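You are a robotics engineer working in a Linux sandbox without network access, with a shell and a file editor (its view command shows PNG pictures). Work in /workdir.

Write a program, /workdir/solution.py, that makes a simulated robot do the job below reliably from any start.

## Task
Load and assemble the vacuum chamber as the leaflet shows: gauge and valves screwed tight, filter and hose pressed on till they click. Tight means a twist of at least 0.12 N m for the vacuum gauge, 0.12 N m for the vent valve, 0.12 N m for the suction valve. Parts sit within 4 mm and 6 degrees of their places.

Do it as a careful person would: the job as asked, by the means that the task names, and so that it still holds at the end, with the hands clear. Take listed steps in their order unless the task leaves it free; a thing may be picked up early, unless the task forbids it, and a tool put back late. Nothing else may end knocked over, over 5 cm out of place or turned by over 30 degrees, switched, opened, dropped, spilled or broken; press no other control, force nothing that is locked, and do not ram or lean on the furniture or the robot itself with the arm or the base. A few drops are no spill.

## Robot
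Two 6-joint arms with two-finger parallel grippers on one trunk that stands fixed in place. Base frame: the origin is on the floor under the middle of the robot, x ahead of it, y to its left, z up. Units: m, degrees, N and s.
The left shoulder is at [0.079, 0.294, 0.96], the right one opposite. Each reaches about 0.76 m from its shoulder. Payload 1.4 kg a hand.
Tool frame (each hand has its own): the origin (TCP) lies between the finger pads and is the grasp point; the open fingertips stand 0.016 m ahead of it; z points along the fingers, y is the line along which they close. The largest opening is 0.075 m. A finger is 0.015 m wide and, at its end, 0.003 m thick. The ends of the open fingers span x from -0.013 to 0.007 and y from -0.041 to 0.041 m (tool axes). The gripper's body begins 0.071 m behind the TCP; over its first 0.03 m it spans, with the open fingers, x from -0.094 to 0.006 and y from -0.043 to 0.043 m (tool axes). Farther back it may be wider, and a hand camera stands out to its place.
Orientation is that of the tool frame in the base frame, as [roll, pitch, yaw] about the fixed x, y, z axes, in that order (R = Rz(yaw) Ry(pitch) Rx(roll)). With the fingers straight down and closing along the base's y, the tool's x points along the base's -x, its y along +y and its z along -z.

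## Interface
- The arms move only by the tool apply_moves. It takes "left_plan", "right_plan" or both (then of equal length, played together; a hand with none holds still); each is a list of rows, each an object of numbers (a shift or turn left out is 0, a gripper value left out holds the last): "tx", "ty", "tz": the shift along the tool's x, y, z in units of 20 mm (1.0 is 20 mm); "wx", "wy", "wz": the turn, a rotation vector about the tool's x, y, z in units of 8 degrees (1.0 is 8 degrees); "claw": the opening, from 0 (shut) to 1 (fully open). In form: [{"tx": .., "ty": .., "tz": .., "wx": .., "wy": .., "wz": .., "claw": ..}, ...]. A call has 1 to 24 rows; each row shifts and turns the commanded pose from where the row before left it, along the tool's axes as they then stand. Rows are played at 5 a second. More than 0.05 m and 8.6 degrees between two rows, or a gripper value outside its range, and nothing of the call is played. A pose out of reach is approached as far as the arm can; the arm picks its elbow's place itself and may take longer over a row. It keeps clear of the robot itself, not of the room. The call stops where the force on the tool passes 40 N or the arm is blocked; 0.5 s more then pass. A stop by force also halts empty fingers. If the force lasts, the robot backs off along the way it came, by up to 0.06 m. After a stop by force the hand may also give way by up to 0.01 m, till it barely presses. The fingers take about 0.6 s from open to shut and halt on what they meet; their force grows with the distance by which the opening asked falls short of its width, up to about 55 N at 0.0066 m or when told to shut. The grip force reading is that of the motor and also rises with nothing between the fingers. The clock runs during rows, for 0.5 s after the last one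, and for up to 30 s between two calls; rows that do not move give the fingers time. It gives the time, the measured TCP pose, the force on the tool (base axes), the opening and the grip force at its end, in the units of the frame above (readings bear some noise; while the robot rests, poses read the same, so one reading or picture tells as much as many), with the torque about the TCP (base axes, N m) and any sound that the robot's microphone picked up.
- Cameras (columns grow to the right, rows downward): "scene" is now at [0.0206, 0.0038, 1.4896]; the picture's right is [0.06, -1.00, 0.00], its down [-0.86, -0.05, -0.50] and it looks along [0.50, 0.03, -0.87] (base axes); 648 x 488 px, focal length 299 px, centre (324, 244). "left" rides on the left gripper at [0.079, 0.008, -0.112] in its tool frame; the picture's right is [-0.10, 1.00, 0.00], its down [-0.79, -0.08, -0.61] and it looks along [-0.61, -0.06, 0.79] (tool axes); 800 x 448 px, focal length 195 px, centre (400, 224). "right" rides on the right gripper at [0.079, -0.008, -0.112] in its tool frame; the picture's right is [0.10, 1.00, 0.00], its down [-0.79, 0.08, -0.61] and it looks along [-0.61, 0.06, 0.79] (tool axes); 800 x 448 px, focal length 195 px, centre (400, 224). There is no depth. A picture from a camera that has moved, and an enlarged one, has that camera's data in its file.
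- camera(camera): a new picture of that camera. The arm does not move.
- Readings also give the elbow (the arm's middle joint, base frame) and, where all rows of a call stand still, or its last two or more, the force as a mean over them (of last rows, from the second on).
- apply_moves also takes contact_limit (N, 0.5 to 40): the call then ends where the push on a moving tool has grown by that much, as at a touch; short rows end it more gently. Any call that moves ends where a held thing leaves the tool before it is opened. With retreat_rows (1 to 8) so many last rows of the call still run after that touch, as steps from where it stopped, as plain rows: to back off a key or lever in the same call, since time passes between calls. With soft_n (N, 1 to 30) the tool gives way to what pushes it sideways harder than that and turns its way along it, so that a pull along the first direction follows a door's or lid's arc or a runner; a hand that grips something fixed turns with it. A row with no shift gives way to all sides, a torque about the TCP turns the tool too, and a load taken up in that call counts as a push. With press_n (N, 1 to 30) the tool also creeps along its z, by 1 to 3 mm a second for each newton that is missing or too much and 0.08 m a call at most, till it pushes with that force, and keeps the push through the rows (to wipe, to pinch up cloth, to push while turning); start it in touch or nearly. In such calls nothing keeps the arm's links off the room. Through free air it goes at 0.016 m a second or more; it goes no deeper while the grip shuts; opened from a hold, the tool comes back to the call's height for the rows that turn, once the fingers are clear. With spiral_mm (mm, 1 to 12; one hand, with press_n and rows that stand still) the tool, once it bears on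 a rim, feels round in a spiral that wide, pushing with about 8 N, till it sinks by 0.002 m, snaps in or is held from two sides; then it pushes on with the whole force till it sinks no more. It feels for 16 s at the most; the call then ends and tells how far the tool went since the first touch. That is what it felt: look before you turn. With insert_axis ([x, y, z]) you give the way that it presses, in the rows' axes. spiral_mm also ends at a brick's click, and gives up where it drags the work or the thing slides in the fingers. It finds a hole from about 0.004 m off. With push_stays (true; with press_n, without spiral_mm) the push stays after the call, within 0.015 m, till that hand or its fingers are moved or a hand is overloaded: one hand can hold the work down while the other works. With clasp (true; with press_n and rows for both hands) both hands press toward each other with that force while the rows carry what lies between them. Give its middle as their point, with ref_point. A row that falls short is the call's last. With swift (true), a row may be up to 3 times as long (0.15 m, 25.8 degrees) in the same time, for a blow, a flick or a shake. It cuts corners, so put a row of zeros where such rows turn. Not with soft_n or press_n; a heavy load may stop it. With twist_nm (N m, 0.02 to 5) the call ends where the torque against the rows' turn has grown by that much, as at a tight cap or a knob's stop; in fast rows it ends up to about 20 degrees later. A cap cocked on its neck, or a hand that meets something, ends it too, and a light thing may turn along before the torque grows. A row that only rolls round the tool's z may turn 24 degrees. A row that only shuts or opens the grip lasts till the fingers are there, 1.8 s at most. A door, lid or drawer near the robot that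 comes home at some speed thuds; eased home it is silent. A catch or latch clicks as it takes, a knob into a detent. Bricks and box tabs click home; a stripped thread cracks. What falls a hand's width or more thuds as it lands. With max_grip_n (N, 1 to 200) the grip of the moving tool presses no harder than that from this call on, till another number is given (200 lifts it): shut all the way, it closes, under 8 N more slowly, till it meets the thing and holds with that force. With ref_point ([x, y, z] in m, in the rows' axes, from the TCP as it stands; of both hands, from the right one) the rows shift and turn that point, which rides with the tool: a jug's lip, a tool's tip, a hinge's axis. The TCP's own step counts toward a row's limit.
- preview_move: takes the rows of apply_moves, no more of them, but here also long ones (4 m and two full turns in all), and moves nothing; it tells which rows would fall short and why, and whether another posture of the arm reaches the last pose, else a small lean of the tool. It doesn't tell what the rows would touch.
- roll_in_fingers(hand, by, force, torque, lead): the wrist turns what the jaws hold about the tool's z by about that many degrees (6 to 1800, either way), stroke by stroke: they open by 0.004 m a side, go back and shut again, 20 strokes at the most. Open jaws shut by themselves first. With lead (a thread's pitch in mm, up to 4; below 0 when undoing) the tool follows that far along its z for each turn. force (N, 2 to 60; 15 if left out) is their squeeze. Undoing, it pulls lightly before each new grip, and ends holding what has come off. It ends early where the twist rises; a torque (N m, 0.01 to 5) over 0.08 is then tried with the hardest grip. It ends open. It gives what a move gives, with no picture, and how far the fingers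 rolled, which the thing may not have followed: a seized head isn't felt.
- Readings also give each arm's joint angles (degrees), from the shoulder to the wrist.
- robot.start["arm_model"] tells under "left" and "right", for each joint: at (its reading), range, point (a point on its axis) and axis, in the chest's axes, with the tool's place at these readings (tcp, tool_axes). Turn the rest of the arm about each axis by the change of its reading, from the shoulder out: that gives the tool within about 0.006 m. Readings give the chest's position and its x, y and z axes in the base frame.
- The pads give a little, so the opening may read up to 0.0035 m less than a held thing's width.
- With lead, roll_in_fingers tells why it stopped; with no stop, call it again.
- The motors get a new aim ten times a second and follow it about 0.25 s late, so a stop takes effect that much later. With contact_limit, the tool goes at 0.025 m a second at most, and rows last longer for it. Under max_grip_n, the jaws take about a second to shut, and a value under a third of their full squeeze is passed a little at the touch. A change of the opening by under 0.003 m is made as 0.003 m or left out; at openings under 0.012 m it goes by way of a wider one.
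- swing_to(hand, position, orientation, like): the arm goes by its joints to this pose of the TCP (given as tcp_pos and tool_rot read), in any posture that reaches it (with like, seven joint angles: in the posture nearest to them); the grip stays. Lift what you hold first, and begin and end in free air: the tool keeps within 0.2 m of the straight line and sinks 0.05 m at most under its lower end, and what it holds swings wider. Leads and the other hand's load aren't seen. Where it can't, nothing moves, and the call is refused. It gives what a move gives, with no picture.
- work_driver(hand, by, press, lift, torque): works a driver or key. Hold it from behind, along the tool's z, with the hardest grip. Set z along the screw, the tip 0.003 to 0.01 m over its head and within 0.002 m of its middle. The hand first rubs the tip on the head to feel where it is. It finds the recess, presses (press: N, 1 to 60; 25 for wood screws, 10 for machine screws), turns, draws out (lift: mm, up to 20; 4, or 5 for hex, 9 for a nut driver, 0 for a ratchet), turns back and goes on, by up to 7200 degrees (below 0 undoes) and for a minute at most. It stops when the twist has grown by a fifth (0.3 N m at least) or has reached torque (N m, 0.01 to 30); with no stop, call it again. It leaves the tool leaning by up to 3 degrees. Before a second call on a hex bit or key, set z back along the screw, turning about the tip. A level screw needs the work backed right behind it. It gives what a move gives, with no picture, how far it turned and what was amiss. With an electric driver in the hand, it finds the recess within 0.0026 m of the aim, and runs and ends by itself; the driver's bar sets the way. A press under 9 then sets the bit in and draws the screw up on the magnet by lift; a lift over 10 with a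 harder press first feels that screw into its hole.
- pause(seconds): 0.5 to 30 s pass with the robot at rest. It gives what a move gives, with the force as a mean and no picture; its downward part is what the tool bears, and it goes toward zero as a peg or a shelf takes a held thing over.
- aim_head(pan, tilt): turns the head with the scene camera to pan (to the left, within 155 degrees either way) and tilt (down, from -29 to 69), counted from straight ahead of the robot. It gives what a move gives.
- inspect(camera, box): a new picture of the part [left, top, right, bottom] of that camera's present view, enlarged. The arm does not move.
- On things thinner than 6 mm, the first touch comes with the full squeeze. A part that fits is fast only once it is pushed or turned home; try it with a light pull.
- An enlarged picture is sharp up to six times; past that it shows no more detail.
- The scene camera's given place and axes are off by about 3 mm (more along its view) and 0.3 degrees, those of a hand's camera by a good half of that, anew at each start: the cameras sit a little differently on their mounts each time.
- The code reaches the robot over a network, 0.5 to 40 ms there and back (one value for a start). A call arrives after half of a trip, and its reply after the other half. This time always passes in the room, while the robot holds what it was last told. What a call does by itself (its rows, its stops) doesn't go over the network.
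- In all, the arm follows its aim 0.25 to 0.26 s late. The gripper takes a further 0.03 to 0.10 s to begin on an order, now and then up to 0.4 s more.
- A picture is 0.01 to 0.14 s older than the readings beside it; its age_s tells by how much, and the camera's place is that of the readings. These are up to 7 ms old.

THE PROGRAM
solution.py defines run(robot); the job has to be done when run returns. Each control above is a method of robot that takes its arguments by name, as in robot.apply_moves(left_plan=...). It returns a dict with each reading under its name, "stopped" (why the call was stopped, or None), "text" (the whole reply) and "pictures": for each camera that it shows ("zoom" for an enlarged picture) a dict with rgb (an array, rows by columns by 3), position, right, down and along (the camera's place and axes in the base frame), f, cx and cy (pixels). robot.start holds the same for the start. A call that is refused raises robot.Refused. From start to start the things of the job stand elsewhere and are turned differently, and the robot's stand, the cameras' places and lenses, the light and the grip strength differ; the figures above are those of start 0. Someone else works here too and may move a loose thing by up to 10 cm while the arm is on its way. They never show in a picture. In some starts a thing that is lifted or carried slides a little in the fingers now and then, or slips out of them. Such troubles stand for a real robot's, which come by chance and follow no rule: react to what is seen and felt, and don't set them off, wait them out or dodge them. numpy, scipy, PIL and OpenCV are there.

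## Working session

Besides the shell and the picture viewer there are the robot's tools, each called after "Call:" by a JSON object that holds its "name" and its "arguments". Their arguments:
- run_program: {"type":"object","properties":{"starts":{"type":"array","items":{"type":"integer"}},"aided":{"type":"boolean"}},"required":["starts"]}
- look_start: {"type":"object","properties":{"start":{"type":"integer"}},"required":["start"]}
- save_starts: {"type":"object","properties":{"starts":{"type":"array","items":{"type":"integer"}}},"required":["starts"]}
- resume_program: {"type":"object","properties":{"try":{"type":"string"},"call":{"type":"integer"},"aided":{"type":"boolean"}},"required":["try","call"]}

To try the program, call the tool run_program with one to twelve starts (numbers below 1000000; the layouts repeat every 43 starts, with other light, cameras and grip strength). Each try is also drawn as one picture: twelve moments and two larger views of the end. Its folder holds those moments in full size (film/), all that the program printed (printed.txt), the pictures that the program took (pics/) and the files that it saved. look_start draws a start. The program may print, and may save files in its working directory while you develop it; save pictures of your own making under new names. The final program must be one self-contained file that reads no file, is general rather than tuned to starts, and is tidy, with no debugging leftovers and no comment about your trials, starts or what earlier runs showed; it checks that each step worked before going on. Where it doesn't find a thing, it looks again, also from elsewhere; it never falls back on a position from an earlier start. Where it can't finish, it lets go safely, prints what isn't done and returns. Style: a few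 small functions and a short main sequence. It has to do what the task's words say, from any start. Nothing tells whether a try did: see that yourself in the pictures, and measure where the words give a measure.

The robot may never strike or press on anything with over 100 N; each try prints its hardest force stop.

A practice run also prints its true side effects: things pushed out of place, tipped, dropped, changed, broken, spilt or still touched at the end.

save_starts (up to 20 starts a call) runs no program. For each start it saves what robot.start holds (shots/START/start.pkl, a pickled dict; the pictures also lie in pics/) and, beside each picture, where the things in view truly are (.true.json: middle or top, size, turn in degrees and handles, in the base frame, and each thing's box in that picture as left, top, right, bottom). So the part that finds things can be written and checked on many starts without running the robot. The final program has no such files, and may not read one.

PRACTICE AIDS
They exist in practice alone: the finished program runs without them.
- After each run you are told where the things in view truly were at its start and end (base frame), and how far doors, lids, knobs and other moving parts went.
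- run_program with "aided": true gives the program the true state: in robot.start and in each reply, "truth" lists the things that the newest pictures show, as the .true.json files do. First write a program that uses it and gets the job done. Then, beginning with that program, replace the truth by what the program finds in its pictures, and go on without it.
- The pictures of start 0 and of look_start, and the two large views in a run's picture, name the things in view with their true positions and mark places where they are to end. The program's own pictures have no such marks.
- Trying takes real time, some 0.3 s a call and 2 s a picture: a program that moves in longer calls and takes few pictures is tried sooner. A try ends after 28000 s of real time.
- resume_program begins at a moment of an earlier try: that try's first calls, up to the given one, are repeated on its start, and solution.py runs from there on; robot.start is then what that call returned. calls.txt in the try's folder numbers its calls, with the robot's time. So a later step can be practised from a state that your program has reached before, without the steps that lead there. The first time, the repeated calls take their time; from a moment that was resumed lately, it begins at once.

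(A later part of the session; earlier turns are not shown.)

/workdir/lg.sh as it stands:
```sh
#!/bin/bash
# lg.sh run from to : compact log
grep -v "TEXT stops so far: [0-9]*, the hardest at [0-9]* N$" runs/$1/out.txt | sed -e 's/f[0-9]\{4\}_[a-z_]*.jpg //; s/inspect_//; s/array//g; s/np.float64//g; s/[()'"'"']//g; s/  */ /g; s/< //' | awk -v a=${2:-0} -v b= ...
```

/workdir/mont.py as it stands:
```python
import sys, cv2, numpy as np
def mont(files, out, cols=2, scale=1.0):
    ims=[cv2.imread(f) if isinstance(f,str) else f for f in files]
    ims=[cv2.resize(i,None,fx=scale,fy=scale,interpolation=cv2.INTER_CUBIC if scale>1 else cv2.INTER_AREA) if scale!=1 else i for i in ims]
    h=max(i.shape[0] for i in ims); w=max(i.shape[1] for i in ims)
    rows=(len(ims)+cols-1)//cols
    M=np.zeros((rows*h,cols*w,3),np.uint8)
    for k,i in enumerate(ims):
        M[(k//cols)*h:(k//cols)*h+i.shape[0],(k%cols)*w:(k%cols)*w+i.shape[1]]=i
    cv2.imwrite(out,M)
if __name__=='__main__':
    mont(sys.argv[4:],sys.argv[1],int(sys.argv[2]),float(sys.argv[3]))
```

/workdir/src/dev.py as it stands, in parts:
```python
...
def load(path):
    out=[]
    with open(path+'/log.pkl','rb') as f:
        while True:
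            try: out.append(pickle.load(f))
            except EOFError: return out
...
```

Call:
{"name": "run_program", "arguments": {"starts": [1,2,6,10,15,19,26,31,64], "aided": true}}

```text
start 1: the program ran to its end; ended at 1497 s after 708 calls; force stops 0; side effects: vc vent is still touched; picture: runs/035_start1/film.png
truly, at the start (base frame, m): chamber pot middle [0.495, 0.024, 0.782], turned -91.0 degrees; cup carrier middle [0.332, 0.242, 0.774], turned -110.0 degrees; silicone cup middle [0.306, 0.07, 0.769], turned -153.0 degrees; silicone cup middle [0.322, -0.042, 0.769], turned 91.0 degrees; rim gasket middle [0.555, 0.265, 0.747], turned -75.0 degrees; chamber lid middle [0.43, -0.188, 0.76], turned -95.0 degrees; vacuum gauge middle [0.52, -0.328, 0.76], turned -149.0 degrees; vent valve middle [0.621, -0.335, 0.756], turned 18.0 degrees; suction valve middle [0.637, -0.189, 0.755], turned 2.0 degrees; air filter middle [0.449, -0.352, 0.749], turned 134.0 degrees; hose coupler middle [0.366, 0.395, 0.751], turned 114.0 degrees; fittings holder middle [0.582, -0.224, 0.752], turned -94.0 degrees; vacuum hose middle [0.615, 0.344, 0.753]
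truly, at the end (base frame, m): chamber pot middle [0.495, 0.024, 0.782], turned -91.0 degrees; cup carrier middle [0.497, 0.023, 0.78], turned -91.0 degrees; silicone cup middle [0.498, 0.065, 0.779], turned -123.0 degrees; silicone cup middle [0.497, -0.02, 0.779], turned 43.0 degrees; rim gasket middle [0.495, 0.024, 0.821], turned -38.0 degrees; chamber lid middle [0.619, -0.025, 0.811], turned 75.0 degrees; vacuum gauge middle [0.596, -0.032, 0.868], turned 83.0 degrees; vent valve middle [0.462, -0.025, 0.906], turned -103.0 degrees; suction valve middle [0.643, -0.082, 0.801], turned -73.0 degrees; air filter middle [0.449, -0.352, 0.749], turned 134.0 degrees; hose coupler middle [0.366, 0.395, 0.751], turned -65.0 degrees; fittings holder middle [0.58, -0.224, 0.752], turned -95.0 degrees; leaflet middle [0.807, -0.157, 0.873], turned -97.0 degrees; vacuum hose middle [0.616, 0.343, 0.753]
the second cup is not where it was
the fingers missed the gasket
the gauge has left its stud
the vent valve does not find its place on the lid
the left hand was stopped
the lid is not where it was
no hand can get at the gauge
the lid is not where it was

start 2: the program ran to its end; ended at 1610 s after 779 calls; force stops 0; side effects: vc lid is still touched; vc gauge is still touched; picture: runs/035_start2/film.png
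truly, at the start (base frame, m): chamber pot middle [0.364, -0.063, 0.782], turned -89.0 degrees; cup carrier middle [0.284, 0.14, 0.774], turned 97.0 degrees; silicone cup middle [0.205, -0.038, 0.769], turned -68.0 degrees; silicone cup middle [0.322, -0.205, 0.769], turned -72.0 degrees; rim gasket middle [0.479, 0.156, 0.747], turned -91.0 degrees; chamber lid middle [0.292, -0.354, 0.76], turned -10.0 degrees; vacuum gauge middle [0.593, -0.16, 0.764], turned -107.0 degrees; vent valve middle [0.435, -0.481, 0.75], turned -102.0 degrees; suction valve middle [0.514, -0.07, 0.75], turned 99.0 degrees; air filter middle [0.543, -0.409, 0.749], turned 104.0 degrees; hose coupler middle [0.346, 0.3, 0.757], turned 101.0 degrees; fittings holder middle [0.466, -0.325, 0.752], turned -95.0 degrees; leaflet middle [0.72, -0.203, 0.873], turned -84.0 degrees; vacuum hose middle [0.549, 0.285, 0.753]
truly, at the end (base frame, m): chamber pot middle [0.364, -0.064, 0.782], turned -89.0 degrees; cup carrier middle [0.365, -0.064, 0.78], turned -89.0 degrees; silicone cup middle [0.365, -0.106, 0.779], turned 33.0 degrees; silicone cup middle [0.364, -0.022, 0.779], turned -130.0 degrees; rim gasket middle [0.333, -0.077, 0.813], turned -57.0 degrees; chamber lid middle [0.206, -0.093, 0.803], turned -104.0 degrees; vacuum gauge middle [0.413, -0.061, 0.918], turned -154.0 degrees; vent valve middle [0.19, -0.142, 0.77], turned 55.0 degrees; suction valve middle [0.213, -0.05, 0.76], turned 120.0 degrees; air filter middle [0.543, -0.409, 0.749], turned 104.0 degrees; hose coupler middle [0.346, 0.3, 0.757], turned 101.0 degrees; fittings holder middle [0.466, -0.326, 0.752], turned -95.0 degrees; leaflet middle [0.72, -0.203, 0.873], turned -84.0 degrees; vacuum pump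 middle [0.709, 0.112, 0.809], turned -89.0 degrees; vacuum hose middle [0.549, 0.285, 0.753]
the gauge is not where it was
a pose is out of the right arm's reach
a pose is out of the right arm's reach
a pose is out of the right arm's reach
a pose is out of the right arm's reach
a pose is out of the right arm's reach
the lid is not where it was
the lid is not where it was

start 6: the program ran to its end; ended at 1901 s after 971 calls; force stops 1, the hardest at 40 N; side effects: none; picture: runs/035_start6/film.png
truly, at the start (base frame, m): chamber pot middle [0.389, -0.08, 0.782], turned -95.0 degrees; cup carrier middle [0.261, 0.107, 0.774], turned 85.0 degrees; silicone cup middle [0.218, -0.062, 0.769], turned -106.0 degrees; silicone cup middle [0.27, -0.214, 0.769], turned -112.0 degrees; rim gasket middle [0.454, 0.129, 0.747], turned -90.0 degrees; chamber lid middle [0.278, -0.405, 0.76], turned -41.0 degrees; vacuum gauge middle [0.521, -0.061, 0.764], turned -76.0 degrees; vent valve middle [0.525, -0.47, 0.75], turned -24.0 degrees; suction valve middle [0.54, -0.376, 0.75], turned 151.0 degrees; air filter middle [0.404, -0.4, 0.749], turned 37.0 degrees; hose coupler middle [0.2, 0.349, 0.751], turned -121.0 degrees; vacuum hose middle [0.379, 0.203, 0.757]; fittings holder middle [0.478, -0.342, 0.752], turned -92.0 degrees; vacuum pump middle [0.646, 0.153, 0.809], turned -94.0 degrees; leaflet middle [0.717, -0.214, 0.873], turned -92.0 degrees
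truly, at the end (base frame, m): chamber pot middle [0.389, -0.08, 0.782], turned -96.0 degrees; cup carrier middle [0.391, -0.079, 0.78], turned 85.0 degrees; silicone cup middle [0.387, -0.122, 0.779], turned -32.0 degrees; silicone cup middle [0.396, -0.037, 0.779], turned -128.0 degrees; rim gasket middle [0.389, -0.081, 0.821], turned -127.0 degrees; chamber lid middle [0.389, -0.082, 0.842], turned -95.0 degrees; vacuum gauge middle [0.445, -0.087, 0.867], turned 6.0 degrees; vent valve middle [0.356, -0.127, 0.87], turned -125.0 degrees; suction valve middle [0.368, -0.031, 0.87], turned 112.0 degrees; air filter middle [0.285, -0.078, 0.749], turned 50.0 degrees; hose coupler middle [0.2, 0.349, 0.751], turned -122.0 degrees; vacuum hose middle [0.374, 0.2, 0.755]; fittings holder middle [0.481, -0.345, 0.752], turned -92.0 degrees; vacuum pump middle [0.646, 0.153, 0.809], turned -94.0 degrees
a pose is out of the right arm's reach
the fingers missed the vent valve
a pose is out of the right arm's reach
the fingers missed the vent valve
the fingers missed the vent valve
the filter does not find its place on the lid
the fingers missed the coupler

start 10: the program ran to its end; ended at 1901 s after 1014 calls; force stops 0; side effects: vc coupler is still touched; picture: runs/035_start10/film.png
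truly, at the start (base frame, m): chamber pot middle [0.359, -0.091, 0.782], turned -92.0 degrees; cup carrier middle [0.234, 0.114, 0.774], turned -122.0 degrees; silicone cup middle [0.212, -0.047, 0.769], turned -68.0 degrees; silicone cup middle [0.223, -0.136, 0.769], turned -105.0 degrees; rim gasket middle [0.468, 0.121, 0.747], turned -87.0 degrees; chamber lid middle [0.268, -0.304, 0.76], turned -70.0 degrees; vacuum gauge middle [0.496, -0.073, 0.764], turned -14.0 degrees; vent valve middle [0.508, -0.239, 0.753], turned 2.0 degrees; suction valve middle [0.53, -0.264, 0.75], turned -34.0 degrees; air filter middle [0.532, -0.441, 0.749], turned 18.0 degrees; hose coupler middle [0.257, 0.352, 0.751], turned 173.0 degrees; vacuum hose middle [0.462, 0.227, 0.759]; fittings holder middle [0.47, -0.343, 0.752], turned -85.0 degrees; vacuum pump middle [0.662, 0.164, 0.809], turned -91.0 degrees; leaflet middle [0.705, -0.188, 0.873], turned -88.0 degrees
truly, at the end (base frame, m): chamber pot middle [0.36, -0.091, 0.782], turned -93.0 degrees; cup carrier middle [0.36, -0.092, 0.78], turned 88.0 degrees; silicone cup middle [0.359, -0.134, 0.779], turned 40.0 degrees; silicone cup middle [0.362, -0.05, 0.779], turned -118.0 degrees; rim gasket middle [0.358, -0.091, 0.821], turned -18.0 degrees; chamber lid middle [0.357, -0.092, 0.842], turned -92.0 degrees; vacuum gauge middle [0.413, -0.093, 0.867], turned -64.0 degrees; vent valve middle [0.328, -0.138, 0.87], turned 175.0 degrees; suction valve middle [0.332, -0.042, 0.87], turned 117.0 degrees; air filter middle [0.328, -0.139, 0.902], turned 10.0 degrees; hose coupler middle [0.331, -0.042, 0.902], turned 89.0 degrees; vacuum hose middle [0.346, 0.012, 0.796]; fittings holder middle [0.47, -0.344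, 0.752], turned -85.0 degrees; vacuum pump middle [0.662, 0.164, 0.809], turned -91.0 degrees; leaflet middle [0.705, -0.188, 0.873], turned -88.0 degrees
the fingers missed the gasket
the suction valve is not where it was
the fingers missed the vent valve
no hand can take the vent valve toward its place
the coupler is not where it was

start 15: the program ran to its end; ended at 1101 s after 544 calls; force stops 0; side effects: none; picture: runs/035_start15/film.png
truly, at the start (base frame, m): chamber pot middle [0.343, -0.065, 0.782], turned -91.0 degrees; cup carrier middle [0.254, 0.107, 0.774], turned -90.0 degrees; silicone cup middle [0.529, -0.078, 0.769], turned 21.0 degrees; silicone cup middle [0.212, -0.016, 0.769], turned -11.0 degrees; rim gasket middle [0.471, 0.125, 0.747], turned -94.0 degrees; chamber lid middle [0.27, -0.302, 0.76], turned -87.0 degrees; vacuum gauge middle [0.369, -0.343, 0.772], turned -61.0 degrees; vent valve middle [0.532, -0.464, 0.75], turned -71.0 degrees; suction valve middle [0.48, -0.282, 0.766], turned 174.0 degrees; air filter middle [0.53, -0.365, 0.749], turned 132.0 degrees; hose coupler middle [0.353, 0.419, 0.751], turned 61.0 degrees; fittings holder middle [0.461, -0.335, 0.752], turned -86.0 degrees; vacuum hose middle [0.537, 0.271, 0.753]; leaflet middle [0.72, -0.238, 0.873], turned -85.0 degrees
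truly, at the end (base frame, m): chamber pot middle [0.343, -0.065, 0.782], turned -91.0 degrees; cup carrier middle [0.344, -0.063, 0.78], turned -91.0 degrees; silicone cup middle [0.343, -0.105, 0.779], turned -31.0 degrees; silicone cup middle [0.345, -0.02, 0.779], turned -62.0 degrees; rim gasket middle [0.343, -0.065, 0.821], turned -142.0 degrees; chamber lid middle [0.487, -0.227, 0.777], turned 54.0 degrees; vacuum gauge middle [0.384, -0.067, 0.774], turned -86.0 degrees; vent valve middle [0.536, -0.468, 0.75], turned -72.0 degrees; suction valve middle [0.487, -0.282, 0.81], turned -114.0 degrees; air filter middle [0.53, -0.365, 0.749], turned 132.0 degrees; hose coupler middle [0.353, 0.419, 0.751], turned 61.0 degrees; fittings holder middle [0.461, -0.335, 0.752], turned -87.0 degrees; leaflet middle [0.72, -0.238, 0.873], turned -85.0 degrees
no hand can take the gauge toward its place
the lid is not where it was
the vent valve does not find its place on the lid
the gauge is not where it was
the suction valve is not where it was
the vent valve does not find its place on the lid
a pose is out of the right arm's reach
the suction valve is not where it was

start 19: the program ran to its end; ended at 1268 s after 647 calls; force stops 0; side effects: none; picture: runs/035_start19/film.png
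truly, at the start (base frame, m): chamber pot middle [0.425, 0.115, 0.782], turned -90.0 degrees; cup carrier middle [0.311, 0.314, 0.774], turned -154.0 degrees; silicone cup middle [0.296, 0.148, 0.769], turned -117.0 degrees; silicone cup middle [0.256, 0.063, 0.769], turned -165.0 degrees; rim gasket middle [0.534, 0.344, 0.747], turned -93.0 degrees; chamber lid middle [0.347, -0.179, 0.76], turned -12.0 degrees; vacuum gauge middle [0.559, 0.09, 0.764], turned 27.0 degrees; vent valve middle [0.47, -0.01, 0.752], turned -155.0 degrees; suction valve middle [0.598, -0.012, 0.75], turned 56.0 degrees; air filter middle [0.543, -0.295, 0.749], turned 145.0 degrees; hose coupler middle [0.55, 0.214, 0.751], turned -21.0 degrees; fittings holder middle [0.52, -0.125, 0.752], turned -90.0 degrees
truly, at the end (base frame, m): chamber pot middle [0.425, 0.115, 0.782], turned -90.0 degrees; cup carrier middle [0.426, 0.114, 0.78], turned 91.0 degrees; silicone cup middle [0.427, 0.072, 0.779], turned -69.0 degrees; silicone cup middle [0.425, 0.156, 0.779], turned 176.0 degrees; rim gasket middle [0.425, 0.115, 0.821], turned -172.0 degrees; chamber lid middle [0.424, 0.114, 0.842], turned -93.0 degrees; vacuum gauge middle [0.559, 0.09, 0.764], turned 27.0 degrees; vent valve middle [0.393, 0.066, 0.87], turned -39.0 degrees; suction valve middle [0.4, 0.163, 0.87], turned 46.0 degrees; air filter middle [0.543, -0.295, 0.749], turned 145.0 degrees; hose coupler middle [0.55, 0.214, 0.751], turned -21.0 degrees; fittings holder middle [0.52, -0.125, 0.752], turned -90.0 degrees; leaflet middle [0.743, -0.044, 0.873], turned -87.0 degrees
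the first cup is not where it was
no hand can get at the gauge
a pose is out of the left arm's reach
a pose is out of the left arm's reach
a pose is out of the left arm's reach
a pose is out of the left arm's reach
no hand can get at the gauge
no hand can get at the gauge

start 26: the program ran to its end; ended at 1904 s after 967 calls; force stops 0; side effects: none; picture: runs/035_start26/film.png
truly, at the start (base frame, m): chamber pot middle [0.449, -0.069, 0.782], turned 167.0 degrees; cup carrier middle [0.227, 0.094, 0.774], turned 56.0 degrees; silicone cup middle [0.38, -0.222, 0.769], turned 83.0 degrees; silicone cup middle [0.262, -0.129, 0.769], turned -81.0 degrees; rim gasket middle [0.458, 0.155, 0.747], turned -94.0 degrees; chamber lid middle [0.294, -0.408, 0.76], turned 75.0 degrees; vacuum gauge middle [0.528, -0.338, 0.764], turned 76.0 degrees; vent valve middle [0.315, -0.263, 0.75], turned -35.0 degrees; suction valve middle [0.531, -0.419, 0.75], turned -2.0 degrees; air filter middle [0.487, -0.278, 0.765], turned -39.0 degrees; hose coupler middle [0.312, 0.352, 0.751], turned 106.0 degrees; fittings holder middle [0.482, -0.346, 0.752], turned -95.0 degrees; leaflet middle [0.697, -0.243, 0.873], turned -89.0 degrees; vacuum hose middle [0.545, 0.233, 0.753]
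truly, at the end (base frame, m): chamber pot middle [0.449, -0.069, 0.782], turned 167.0 degrees; cup carrier middle [0.447, -0.068, 0.78], turned 90.0 degrees; silicone cup middle [0.448, -0.11, 0.779], turned 174.0 degrees; silicone cup middle [0.448, -0.027, 0.779], turned 131.0 degrees; rim gasket middle [0.448, -0.069, 0.821], turned -24.0 degrees; chamber lid middle [0.448, -0.07, 0.842], turned -87.0 degrees; vacuum gauge middle [0.504, -0.067, 0.867], turned 51.0 degrees; vent valve middle [0.424, -0.12, 0.874], turned 74.0 degrees; suction valve middle [0.416, -0.022, 0.871], turned -146.0 degrees; hose coupler middle [0.312, 0.352, 0.751], turned 106.0 degrees; vacuum pump middle [0.678, 0.079, 0.809], turned -102.0 degrees; vacuum hose middle [0.545, 0.233, 0.753]; leaflet middle [0.697, -0.243, 0.873], turned -89.0 degrees; fittings holder middle [0.481, -0.346, 0.752], turned -95.0 degrees
the suction valve does not stand on its stud
the lid is not where it was
no hand can get at the suction valve
the lid is not where it was
the suction valve does not stand on its stud
the lid is not where it was

start 31: the program ran to its end; ended at 832 s after 309 calls; force stops 0; side effects: none; picture: runs/035_start31/film.png
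truly, at the start (base frame, m): chamber pot middle [0.375, -0.085, 0.782], turned -90.0 degrees; cup carrier middle [0.261, 0.137, 0.774], turned -71.0 degrees; silicone cup middle [0.217, -0.121, 0.769], turned -77.0 degrees; silicone cup middle [0.229, -0.208, 0.769], turned 114.0 degrees; rim gasket middle [0.494, 0.117, 0.747], turned -89.0 degrees; chamber lid middle [0.325, -0.393, 0.76], turned -172.0 degrees; vacuum gauge middle [0.494, -0.349, 0.78], turned 61.0 degrees; vent valve middle [0.538, -0.159, 0.75], turned 158.0 degrees; suction valve middle [0.529, -0.067, 0.75], turned -6.0 degrees; hose coupler middle [0.252, 0.007, 0.751], turned 163.0 degrees; vacuum hose middle [0.385, 0.069, 0.759]; fittings holder middle [0.47, -0.325, 0.752], turned -90.0 degrees; leaflet middle [0.695, -0.264, 0.873], turned -93.0 degrees
truly, at the end (base frame, m): chamber pot middle [0.375, -0.085, 0.782], turned -90.0 degrees; cup carrier middle [0.377, -0.085, 0.78], turned -89.0 degrees; silicone cup middle [0.377, -0.127, 0.779], turned 4.0 degrees; silicone cup middle [0.377, -0.042, 0.779], turned 133.0 degrees; rim gasket middle [0.494, 0.117, 0.747], turned -89.0 degrees; chamber lid middle [0.325, -0.393, 0.76], turned -172.0 degrees; vacuum gauge middle [0.494, -0.349, 0.78], turned 61.0 degrees; vent valve middle [0.538, -0.159, 0.75], turned 158.0 degrees; suction valve middle [0.529, -0.067, 0.75], turned -6.0 degrees; hose coupler middle [0.508, 0.078, 0.751], turned 32.0 degrees
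the fingers missed the hose
the carrier has slipped out of the fingers
the second cup is not where it was
no hand can take the gasket toward its place
no hand can take the gasket toward its place
no hand can take the gasket toward its place
no hand can take the gasket toward its place
no hand can take the gasket toward its place

start 64: the program ran to its end; ended at 1632 s after 822 calls; force stops 0; side effects: none; picture: runs/035_start64/film.png
truly, at the start (base frame, m): chamber pot middle [0.498, 0.028, 0.782], turned -101.0 degrees; cup carrier middle [0.386, 0.225, 0.774], turned -87.0 degrees; silicone cup middle [0.351, 0.059, 0.769], turned 55.0 degrees; silicone cup middle [0.333, -0.045, 0.769], turned -41.0 degrees; rim gasket middle [0.581, 0.233, 0.747], turned -87.0 degrees; chamber lid middle [0.4, -0.322, 0.76], turned -28.0 degrees; vacuum gauge middle [0.625, -0.212, 0.764], turned -122.0 degrees; vent valve middle [0.641, -0.132, 0.75], turned 145.0 degrees; suction valve middle [0.358, -0.165, 0.75], turned -121.0 degrees; air filter middle [0.564, -0.39, 0.749], turned -151.0 degrees; hose coupler middle [0.303, 0.354, 0.751], turned 89.0 degrees; vacuum hose middle [0.559, 0.313, 0.752]; fittings holder middle [0.57, -0.225, 0.752], turned -90.0 degrees
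truly, at the end (base frame, m): chamber pot middle [0.498, 0.028, 0.782], turned -101.0 degrees; cup carrier middle [0.498, 0.029, 0.78], turned -101.0 degrees; silicone cup middle [0.491, -0.013, 0.779], turned -90.0 degrees; silicone cup middle [0.506, 0.07, 0.779], turned -11.0 degrees; rim gasket middle [0.498, 0.029, 0.821], turned -148.0 degrees; chamber lid middle [0.497, 0.03, 0.842], turned -102.0 degrees; vacuum gauge middle [0.552, 0.018, 0.867], turned -112.0 degrees; vent valve middle [0.458, -0.011, 0.87], turned -102.0 degrees; suction valve middle [0.516, 0.05, 0.853], turned -103.0 degrees; air filter middle [0.564, -0.39, 0.749], turned -151.0 degrees; hose coupler middle [0.32, 0.427, 0.751], turned -82.0 degrees; twine middle [0.2, -0.94, 0.935], turned -90.0 degrees; glue bottle middle [0.0, -0.92, 0.987], turned -80.0 degrees
the suction valve does not stand on its stud
a pose is out of the right arm's reach
the lid is not where it was
the fingers missed the lid
the fingers missed the lid
no hand can get at the suction valve
no hand can get at the suction valve
no hand can get at the suction valve
```

```bash
cd /workdir; cat > lq.sh <<'E'
#!/bin/bash
W=${W:-170} ./lg.sh $@ | sed -e 's/, 0\.0\b//g; s/TEXT.*: the force.*/STOP/; s/ tilt 0\/0,//' | grep -v "TypeError\|search $\|> pick\|> approach\|> clear_hands\|> stand_on"
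E
chmod +x lq.sh; for s in 1 2 15 26 64; do echo "== $s"; ./lq.sh 035_start$s | grep "TROUBLE\|STATE\|heard" | awk '{k=$1; if (k!=l || $3=="STATE") printf "%s %s %s %s %s %s %s; ", $1,$3,$5,$6,$7,$8,$9; l=k}' | cut -c1-1100; echo; done
```

```text
== 1
[30 STATE carrier    ; [58 STATE first cup   ; [89 STATE second cup   ; [93 TROUBLE part the second cup is; [107 STATE second cup   ; [146 STATE gasket    ; [153 TROUBLE pick the fingers missed the; [166 STATE gasket    ; [196 STATE lid    ; [238 STATE gauge    ; [303 TROUBLE tighten the gauge has left; [317 STATE suction valve   ; [478 STATE vent valve   ; [602 TROUBLE stand_on the vent valve does; [619 STATE gauge    ; [634 TROUBLE lay_down the left hand was; [652 STATE vent valve   ; [664 TROUBLE chamber the lid is not; [680 STATE gauge    ; [689 STATE vent valve   ; [707 TROUBLE chamber the lid is not; 

== 2
[29 STATE carrier    ; [53 STATE first cup   ; [80 STATE second cup   ; [112 STATE gasket    ; [136 STATE lid    ; [170 STATE gauge    ; [191 TROUBLE part the gauge is not; [204 STATE suction valve   ; [346 STATE vent valve   ; [465 STATE gauge    ; [491 TROUBLE line_up a pose is out; [507 STATE gauge    ; [525 TROUBLE line_up a pose is out; [542 STATE gauge    ; [562 TROUBLE line_up a pose is out; [578 STATE gauge    ; [602 TROUBLE line_up a pose is out; [619 STATE gauge    ; [672 TROUBLE stand_on a pose is out; [687 STATE gauge    ; [740 TROUBLE chamber the lid is not; [756 STATE gauge    ; [775 TEXT thud, thud   ; [778 TROUBLE chamber the lid is not; 

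== 15
[30 STATE carrier    ; [58 STATE first cup   ; [80 STATE second cup   ; [117 STATE gasket    ; [143 STATE lid    ; [178 STATE gauge    ; [202 STATE suction valve   ; [238 TROUBLE chamber the lid is not; [255 STATE vent valve   ; [334 TROUBLE stand_on the vent valve does; [351 STATE gauge    ; [372 TROUBLE part the gauge is not; [385 STATE suction valve   ; [387 TROUBLE part the suction valve is; [400 STATE vent valve   ; [487 TROUBLE stand_on the vent valve does; [505 STATE gauge    ; [525 TROUBLE line_up a pose is out; [541 STATE suction valve   ; [543 TROUBLE part the suction valve is; 

== 26
[30 STATE carrier    ; [61 STATE first cup   ; [87 STATE second cup   ; [124 STATE gasket    ; [145 STATE lid    ; [223 STATE gauge    ; [355 STATE suction valve   ; [413 TROUBLE sits the suction valve is; [427 STATE vent valve   ; [506 TROUBLE chamber the lid is not; [523 STATE suction valve   ; [526 TROUBLE approach no hand can take; [540 STATE vent valve   ; [552 TROUBLE chamber the lid is not; [675 STATE suction valve   ; [726 TROUBLE chamber the lid is not; [739 STATE vent valve   ; [751 TROUBLE chamber the lid is not; [878 STATE suction valve   ; 

== 64
[29 STATE carrier    ; [76 STATE first cup   ; [102 STATE second cup   ; [133 STATE gasket    ; [161 STATE lid    ; [202 STATE gauge    ; [350 STATE suction valve   ; [383 TROUBLE sits the suction valve is; [395 STATE vent valve   ; [523 STATE suction valve   ; [543 TROUBLE stand_on a pose is out; [620 STATE suction valve   ; [633 TROUBLE chamber the lid is not; [656 TROUBLE pick the fingers missed the; [678 TROUBLE pick the fingers missed the; [798 STATE suction valve   ; [801 TROUBLE approach no hand can take; [813 STATE suction valve   ; [821 STATE suction valve   ; 
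```

```bash
cd /workdir && ./lq.sh 035_start1 238 317 | cut -c1-160; echo; ./lq.sh 035_start64 350 395 | cut -c1-160
```

```text
[238 528s] survey pump ? leaf 3 pot 6 hold 9 gaug 7 suct 6 vent 8 filt 7 coup 11
[238 528s] STATE 238 gauge
[240 556s] part right gauge [0.87], [5.7 1. 0.6] tilt 73/73
[240 556s] approach gauge right [ 512. -326. 765.] pitch 33 yaw -2 cost 0.6 open 72 hold [ 0. 0. 38.] -> right [557. 24. 890.] pitch -40 yaw -89
[243 563s] part right gauge [0.84], [4.9 0.5 0.6] tilt 73/73
[247 570s] load right [0.95], [5.6 0.9 1.4] tilt 71/72, w 46.4
[247 570s] > lay_down right
[249 577s] load right [0.77], [5.5 3.9 4.1] tilt 4/2, w 46.4
[260 610s] part left gauge [0.71], [ 6.3 -2.4 3.7] tilt 0/0
[260 610s] approach gauge left [ 407. -178. 782.] pitch 30 yaw -68 cost 0.5 open 72 hold [ 0. 0. 38.] -> left [557. 24. 890.] pitch 30 yaw -46
[263 618s] part left gauge [0.62], [ 7.1 -1.9 3.9] tilt 0/0
[267 623s] load left [0.74], [ 6.6 -2.6 5.8] tilt 0/1, w 46.2
[267 623s] > line_up left lid
[269 627s] load left [0.61], [8.1 0. 3. ] tilt 3/3, w 46.2
[270 627s] chamber left lid [0.59, 0.81], [7.4 1.4 7. ] yaw -90.5/-91.0, rel [-5.8 51.8 38.5]
[276 648s] load left [0.6], [ 7.6 -0.5 2.7] w 46.2
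[277 648s] chamber left lid [0.58, 0.26], [6.7 0.6 5.8] yaw -90.6/-91.0, rel [-0.5 56.9 33.4]
[282 663s] load left [0.6], [ 7.7 -0.4 2.6] w 46.2
[283 663s] chamber left lid [0.59, 0.36], [6.6 0.7 5.9] yaw -90.5/-91.0, rel [ 0.6 56.1 32.2]
[287 668s] load left [0.76], [8.8 1.2 2.4] w 46.2
[288 668s] chamber left lid [0.51, 0.68, 0.05], [8.7 1.3 5.1] yaw -90.4/-91.0, rel [ 0.8 56.2 25.8]
[291 671s] > tighten gauge lid
[291 671s] best_stroke gauge left [560. 23. 885.] pitch 50 yaw 36, 130
[294 677s] chamber left lid [0.64, 0.59], [ 6.4 -2.4 6.1] yaw -90.4/-91.0, None
[295 677s] sits left gauge lid True, [0.5], [ 7.2 -0.8 3.1] [-0.8, 1. , 0. ]
[303 697s] TROUBLE in tighten the gauge has left its stud
[317 707s] search gauge 0.72 [14.8 1.6 -6.5] tilt 3/0
[317 707s] survey pump ? leaf 3 pot 8 hold 9 gaug 14 suct 6 vent 8 filt 7 coup 11
[317 707s] STATE 317 suction valve

[350 699s] > true_up lid
[350 699s] DONE gauge
[350 699s] STATE 350 suction valve
[353 708s] part left suction valve [0.65], [-1.1 -1.9 2.9] tilt 90/91
[353 708s] approach suction valve left [ 351. -162. 759.] pitch 40 yaw -30 cost 2.0 open 48 hold [-2.5 4.8 34.5] -> left [481. 87. 884.] pitch -50 yaw 84
[356 718s] part left suction valve [0.63], [-2.9 -3.4 3.5] tilt 90/91
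[360 724s] load left [0.58], [-0.9 -2. 5.8] tilt 92/90, w 25.9
[360 724s] > line_up left lid
[363 732s] load left [0.52], [-2.8 -6. 2.6] tilt 2/6, w 25.9
[364 732s] chamber left lid [0.6], [-2.4 -5.6 24. ] yaw -105.0/-105.0, rel [-56. -28.5 54. ]
[367 740s] load left [0.54], [-1.9 -4.9 3.9] tilt 0/7, w 25.9
[368 740s] chamber left lid [0.6], [-1.6 -4.8 24. ] yaw -104.8/-105.0, rel [-47. -28.1 34.3]
[370 744s] load left [0.51], [-2. -4.4 3.5] tilt 0/6, w 25.9
[371 744s] chamber left lid [0.6], [-1.5 -4.3 23.9] yaw -105.0/-105.0, rel [-48.3 -27.8 34.1]
[375 748s] load left [0.5], [-3.2 -5.7 4. ] tilt 1/6, w 25.9
[376 748s] chamber left lid [0.59, 0.71], [-2.6 -5.7 24.6] yaw -105.0/-105.0, rel [-48.7 -28.2 26.8]
[379 752s] > tighten suction valve lid
[379 752s] best_stroke suction valve left [480. 78. 882.] pitch 5 yaw 87, 180
[382 757s] chamber left lid [0.66, 0.07], [-1.5 -4.5 20.6] yaw -104.9/-105.0, None
[383 757s] TROUBLE in sits the suction valve is not seen in its place
[383 757s] sits left suction valve lid None, [0.1], [ 7.8 27.5 27.8] tilt 1/97, [-0.6, -1.1, 0.2]
[383 757s] TROUBLE in tighten the suction valve does not stand on its stud
[395 764s] search suction valve 0.63 [-6. -3.7 5.1] tilt 100/97
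[395 764s] survey pump ? leaf 38 pot 3 hold 6 suct 7 vent 5 filt 8 coup 8
[395 764s] STATE 395 vent valve
```

```bash
cd /workdir && cat > ev.py <<'E'
import sys; sys.path.insert(0,'/workdir/src'); import dev, numpy as np
run,a,b=sys.argv[1],int(sys.argv[2]),int(sys.argv[3]); hand=sys.argv[4]; names=sys.argv[5:]
for e in dev.load('runs/'+run):
    if a<=e['n']<=b:
        r=e['reply']; rows=e['args'].get(hand+'_plan')
        if hand+'_tcp_pos' in r: print(e['n'],e['call'][:6],len(rows) if rows else '-',np.round(np.array(r[hand+'_tcp_pos'])*1000,1),r[hand+'_tool_rot'],'F',r[hand+'_wrist_force'],'w %.1f'%(1000*r[hand+'_width']),r.get('stopped') or '',{k:v for k,v in e['args'].items() if 'plan' not in k} or '')
        elif r.get('truth'): print(e['n'],e['call'][:6],[(t['name'][:8],(np.array(t['centre'])*1000).round().tolist(),t['yaw'],t['tilt']) for t in r['truth'] if any(n in t['name'] for n in names)])
E
python ev.py 035_start1 288 303 left gauge lid | cut -c1-170; python mont.py v/m.jpg 2 0.8 runs/035_start64/f0356* runs/035_start64/f0360* runs/035_start64/f0370* runs/035_start64/f0375*
```

```text
288 inspec [('chamber ', [495.0, 22.0, 842.0], -91.0, 0), ('vacuum g', [551.0, 21.0, 871.0], 117.0, 0)]
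289 apply_ 1 [552.5  18.  883.7] [178.4, 31.5, 102.8] F [5.7, -3.1, 3.2] w 46.2  
290 apply_ 2 [552.1  17.7 884.3] [178.4, 31.5, 102.8] F [-3.2, 1.4, -0.5] w 58.3  {'max_grip_n': 200}
291 apply_ 2 [553.4  18.9 898. ] [178.2, 31.6, 102.7] F [-5.4, 1.9, -0.1] w 58.3  
292 apply_ 21 [553.   22.2 919.1] [-177.0, 50.4, -142.4] F [-1.1, 0.7, 0.0] w 68.3  
293 inspec [('chamber ', [495.0, 22.0, 842.0], -91.0, 0), ('vacuum g', [551.0, 21.0, 871.0], 118.0, 0)]
294 inspec [('chamber ', [495.0, 22.0, 842.0], -91.0, 0), ('vacuum g', [551.0, 21.0, 871.0], 118.0, 0)]
295 inspec [('chamber ', [495.0, 22.0, 842.0], -91.0, 0), ('vacuum g', [551.0, 21.0, 871.0], 118.0, 0)]
296 apply_ 10 [550.2  19.4 897.7] [-179.5, 50.2, -144.2] F [4.3, -4.8, -0.1] w 68.3  
297 apply_ 10 [541.3  22.2 892.7] [176.5, 49.6, -147.1] F [3.1, -2.8, -0.5] w 68.3  
298 apply_ 10 [540.1  20.6 898.9] [177.4, 49.7, -146.4] F [4.8, -3.9, 0.6] w 68.3  
299 apply_ 10 [541.   20.9 893.7] [176.5, 49.4, -147.3] F [3.9, -4.6, 1.0] w 68.3  
300 apply_ 10 [541.   21.7 887. ] [175.7, 49.2, -147.6] F [4.3, -4.4, 0.2] w 68.3  
301 apply_ 10 [543.1  19.8 899.4] [178.4, 49.9, -145.7] F [-2.0, 1.8, -0.8] w 68.3  
302 apply_ 3 [557.7   7.5 915.7] [-172.0, 51.1, -138.3] F [2.2, -2.9, 1.0] w 68.3  
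303 apply_ 2 [564.9   2.3 921.6] [-167.3, 51.3, -134.5] F [1.8, -2.3, 0.0] w 0.0  {'max_grip_n': 45}
```

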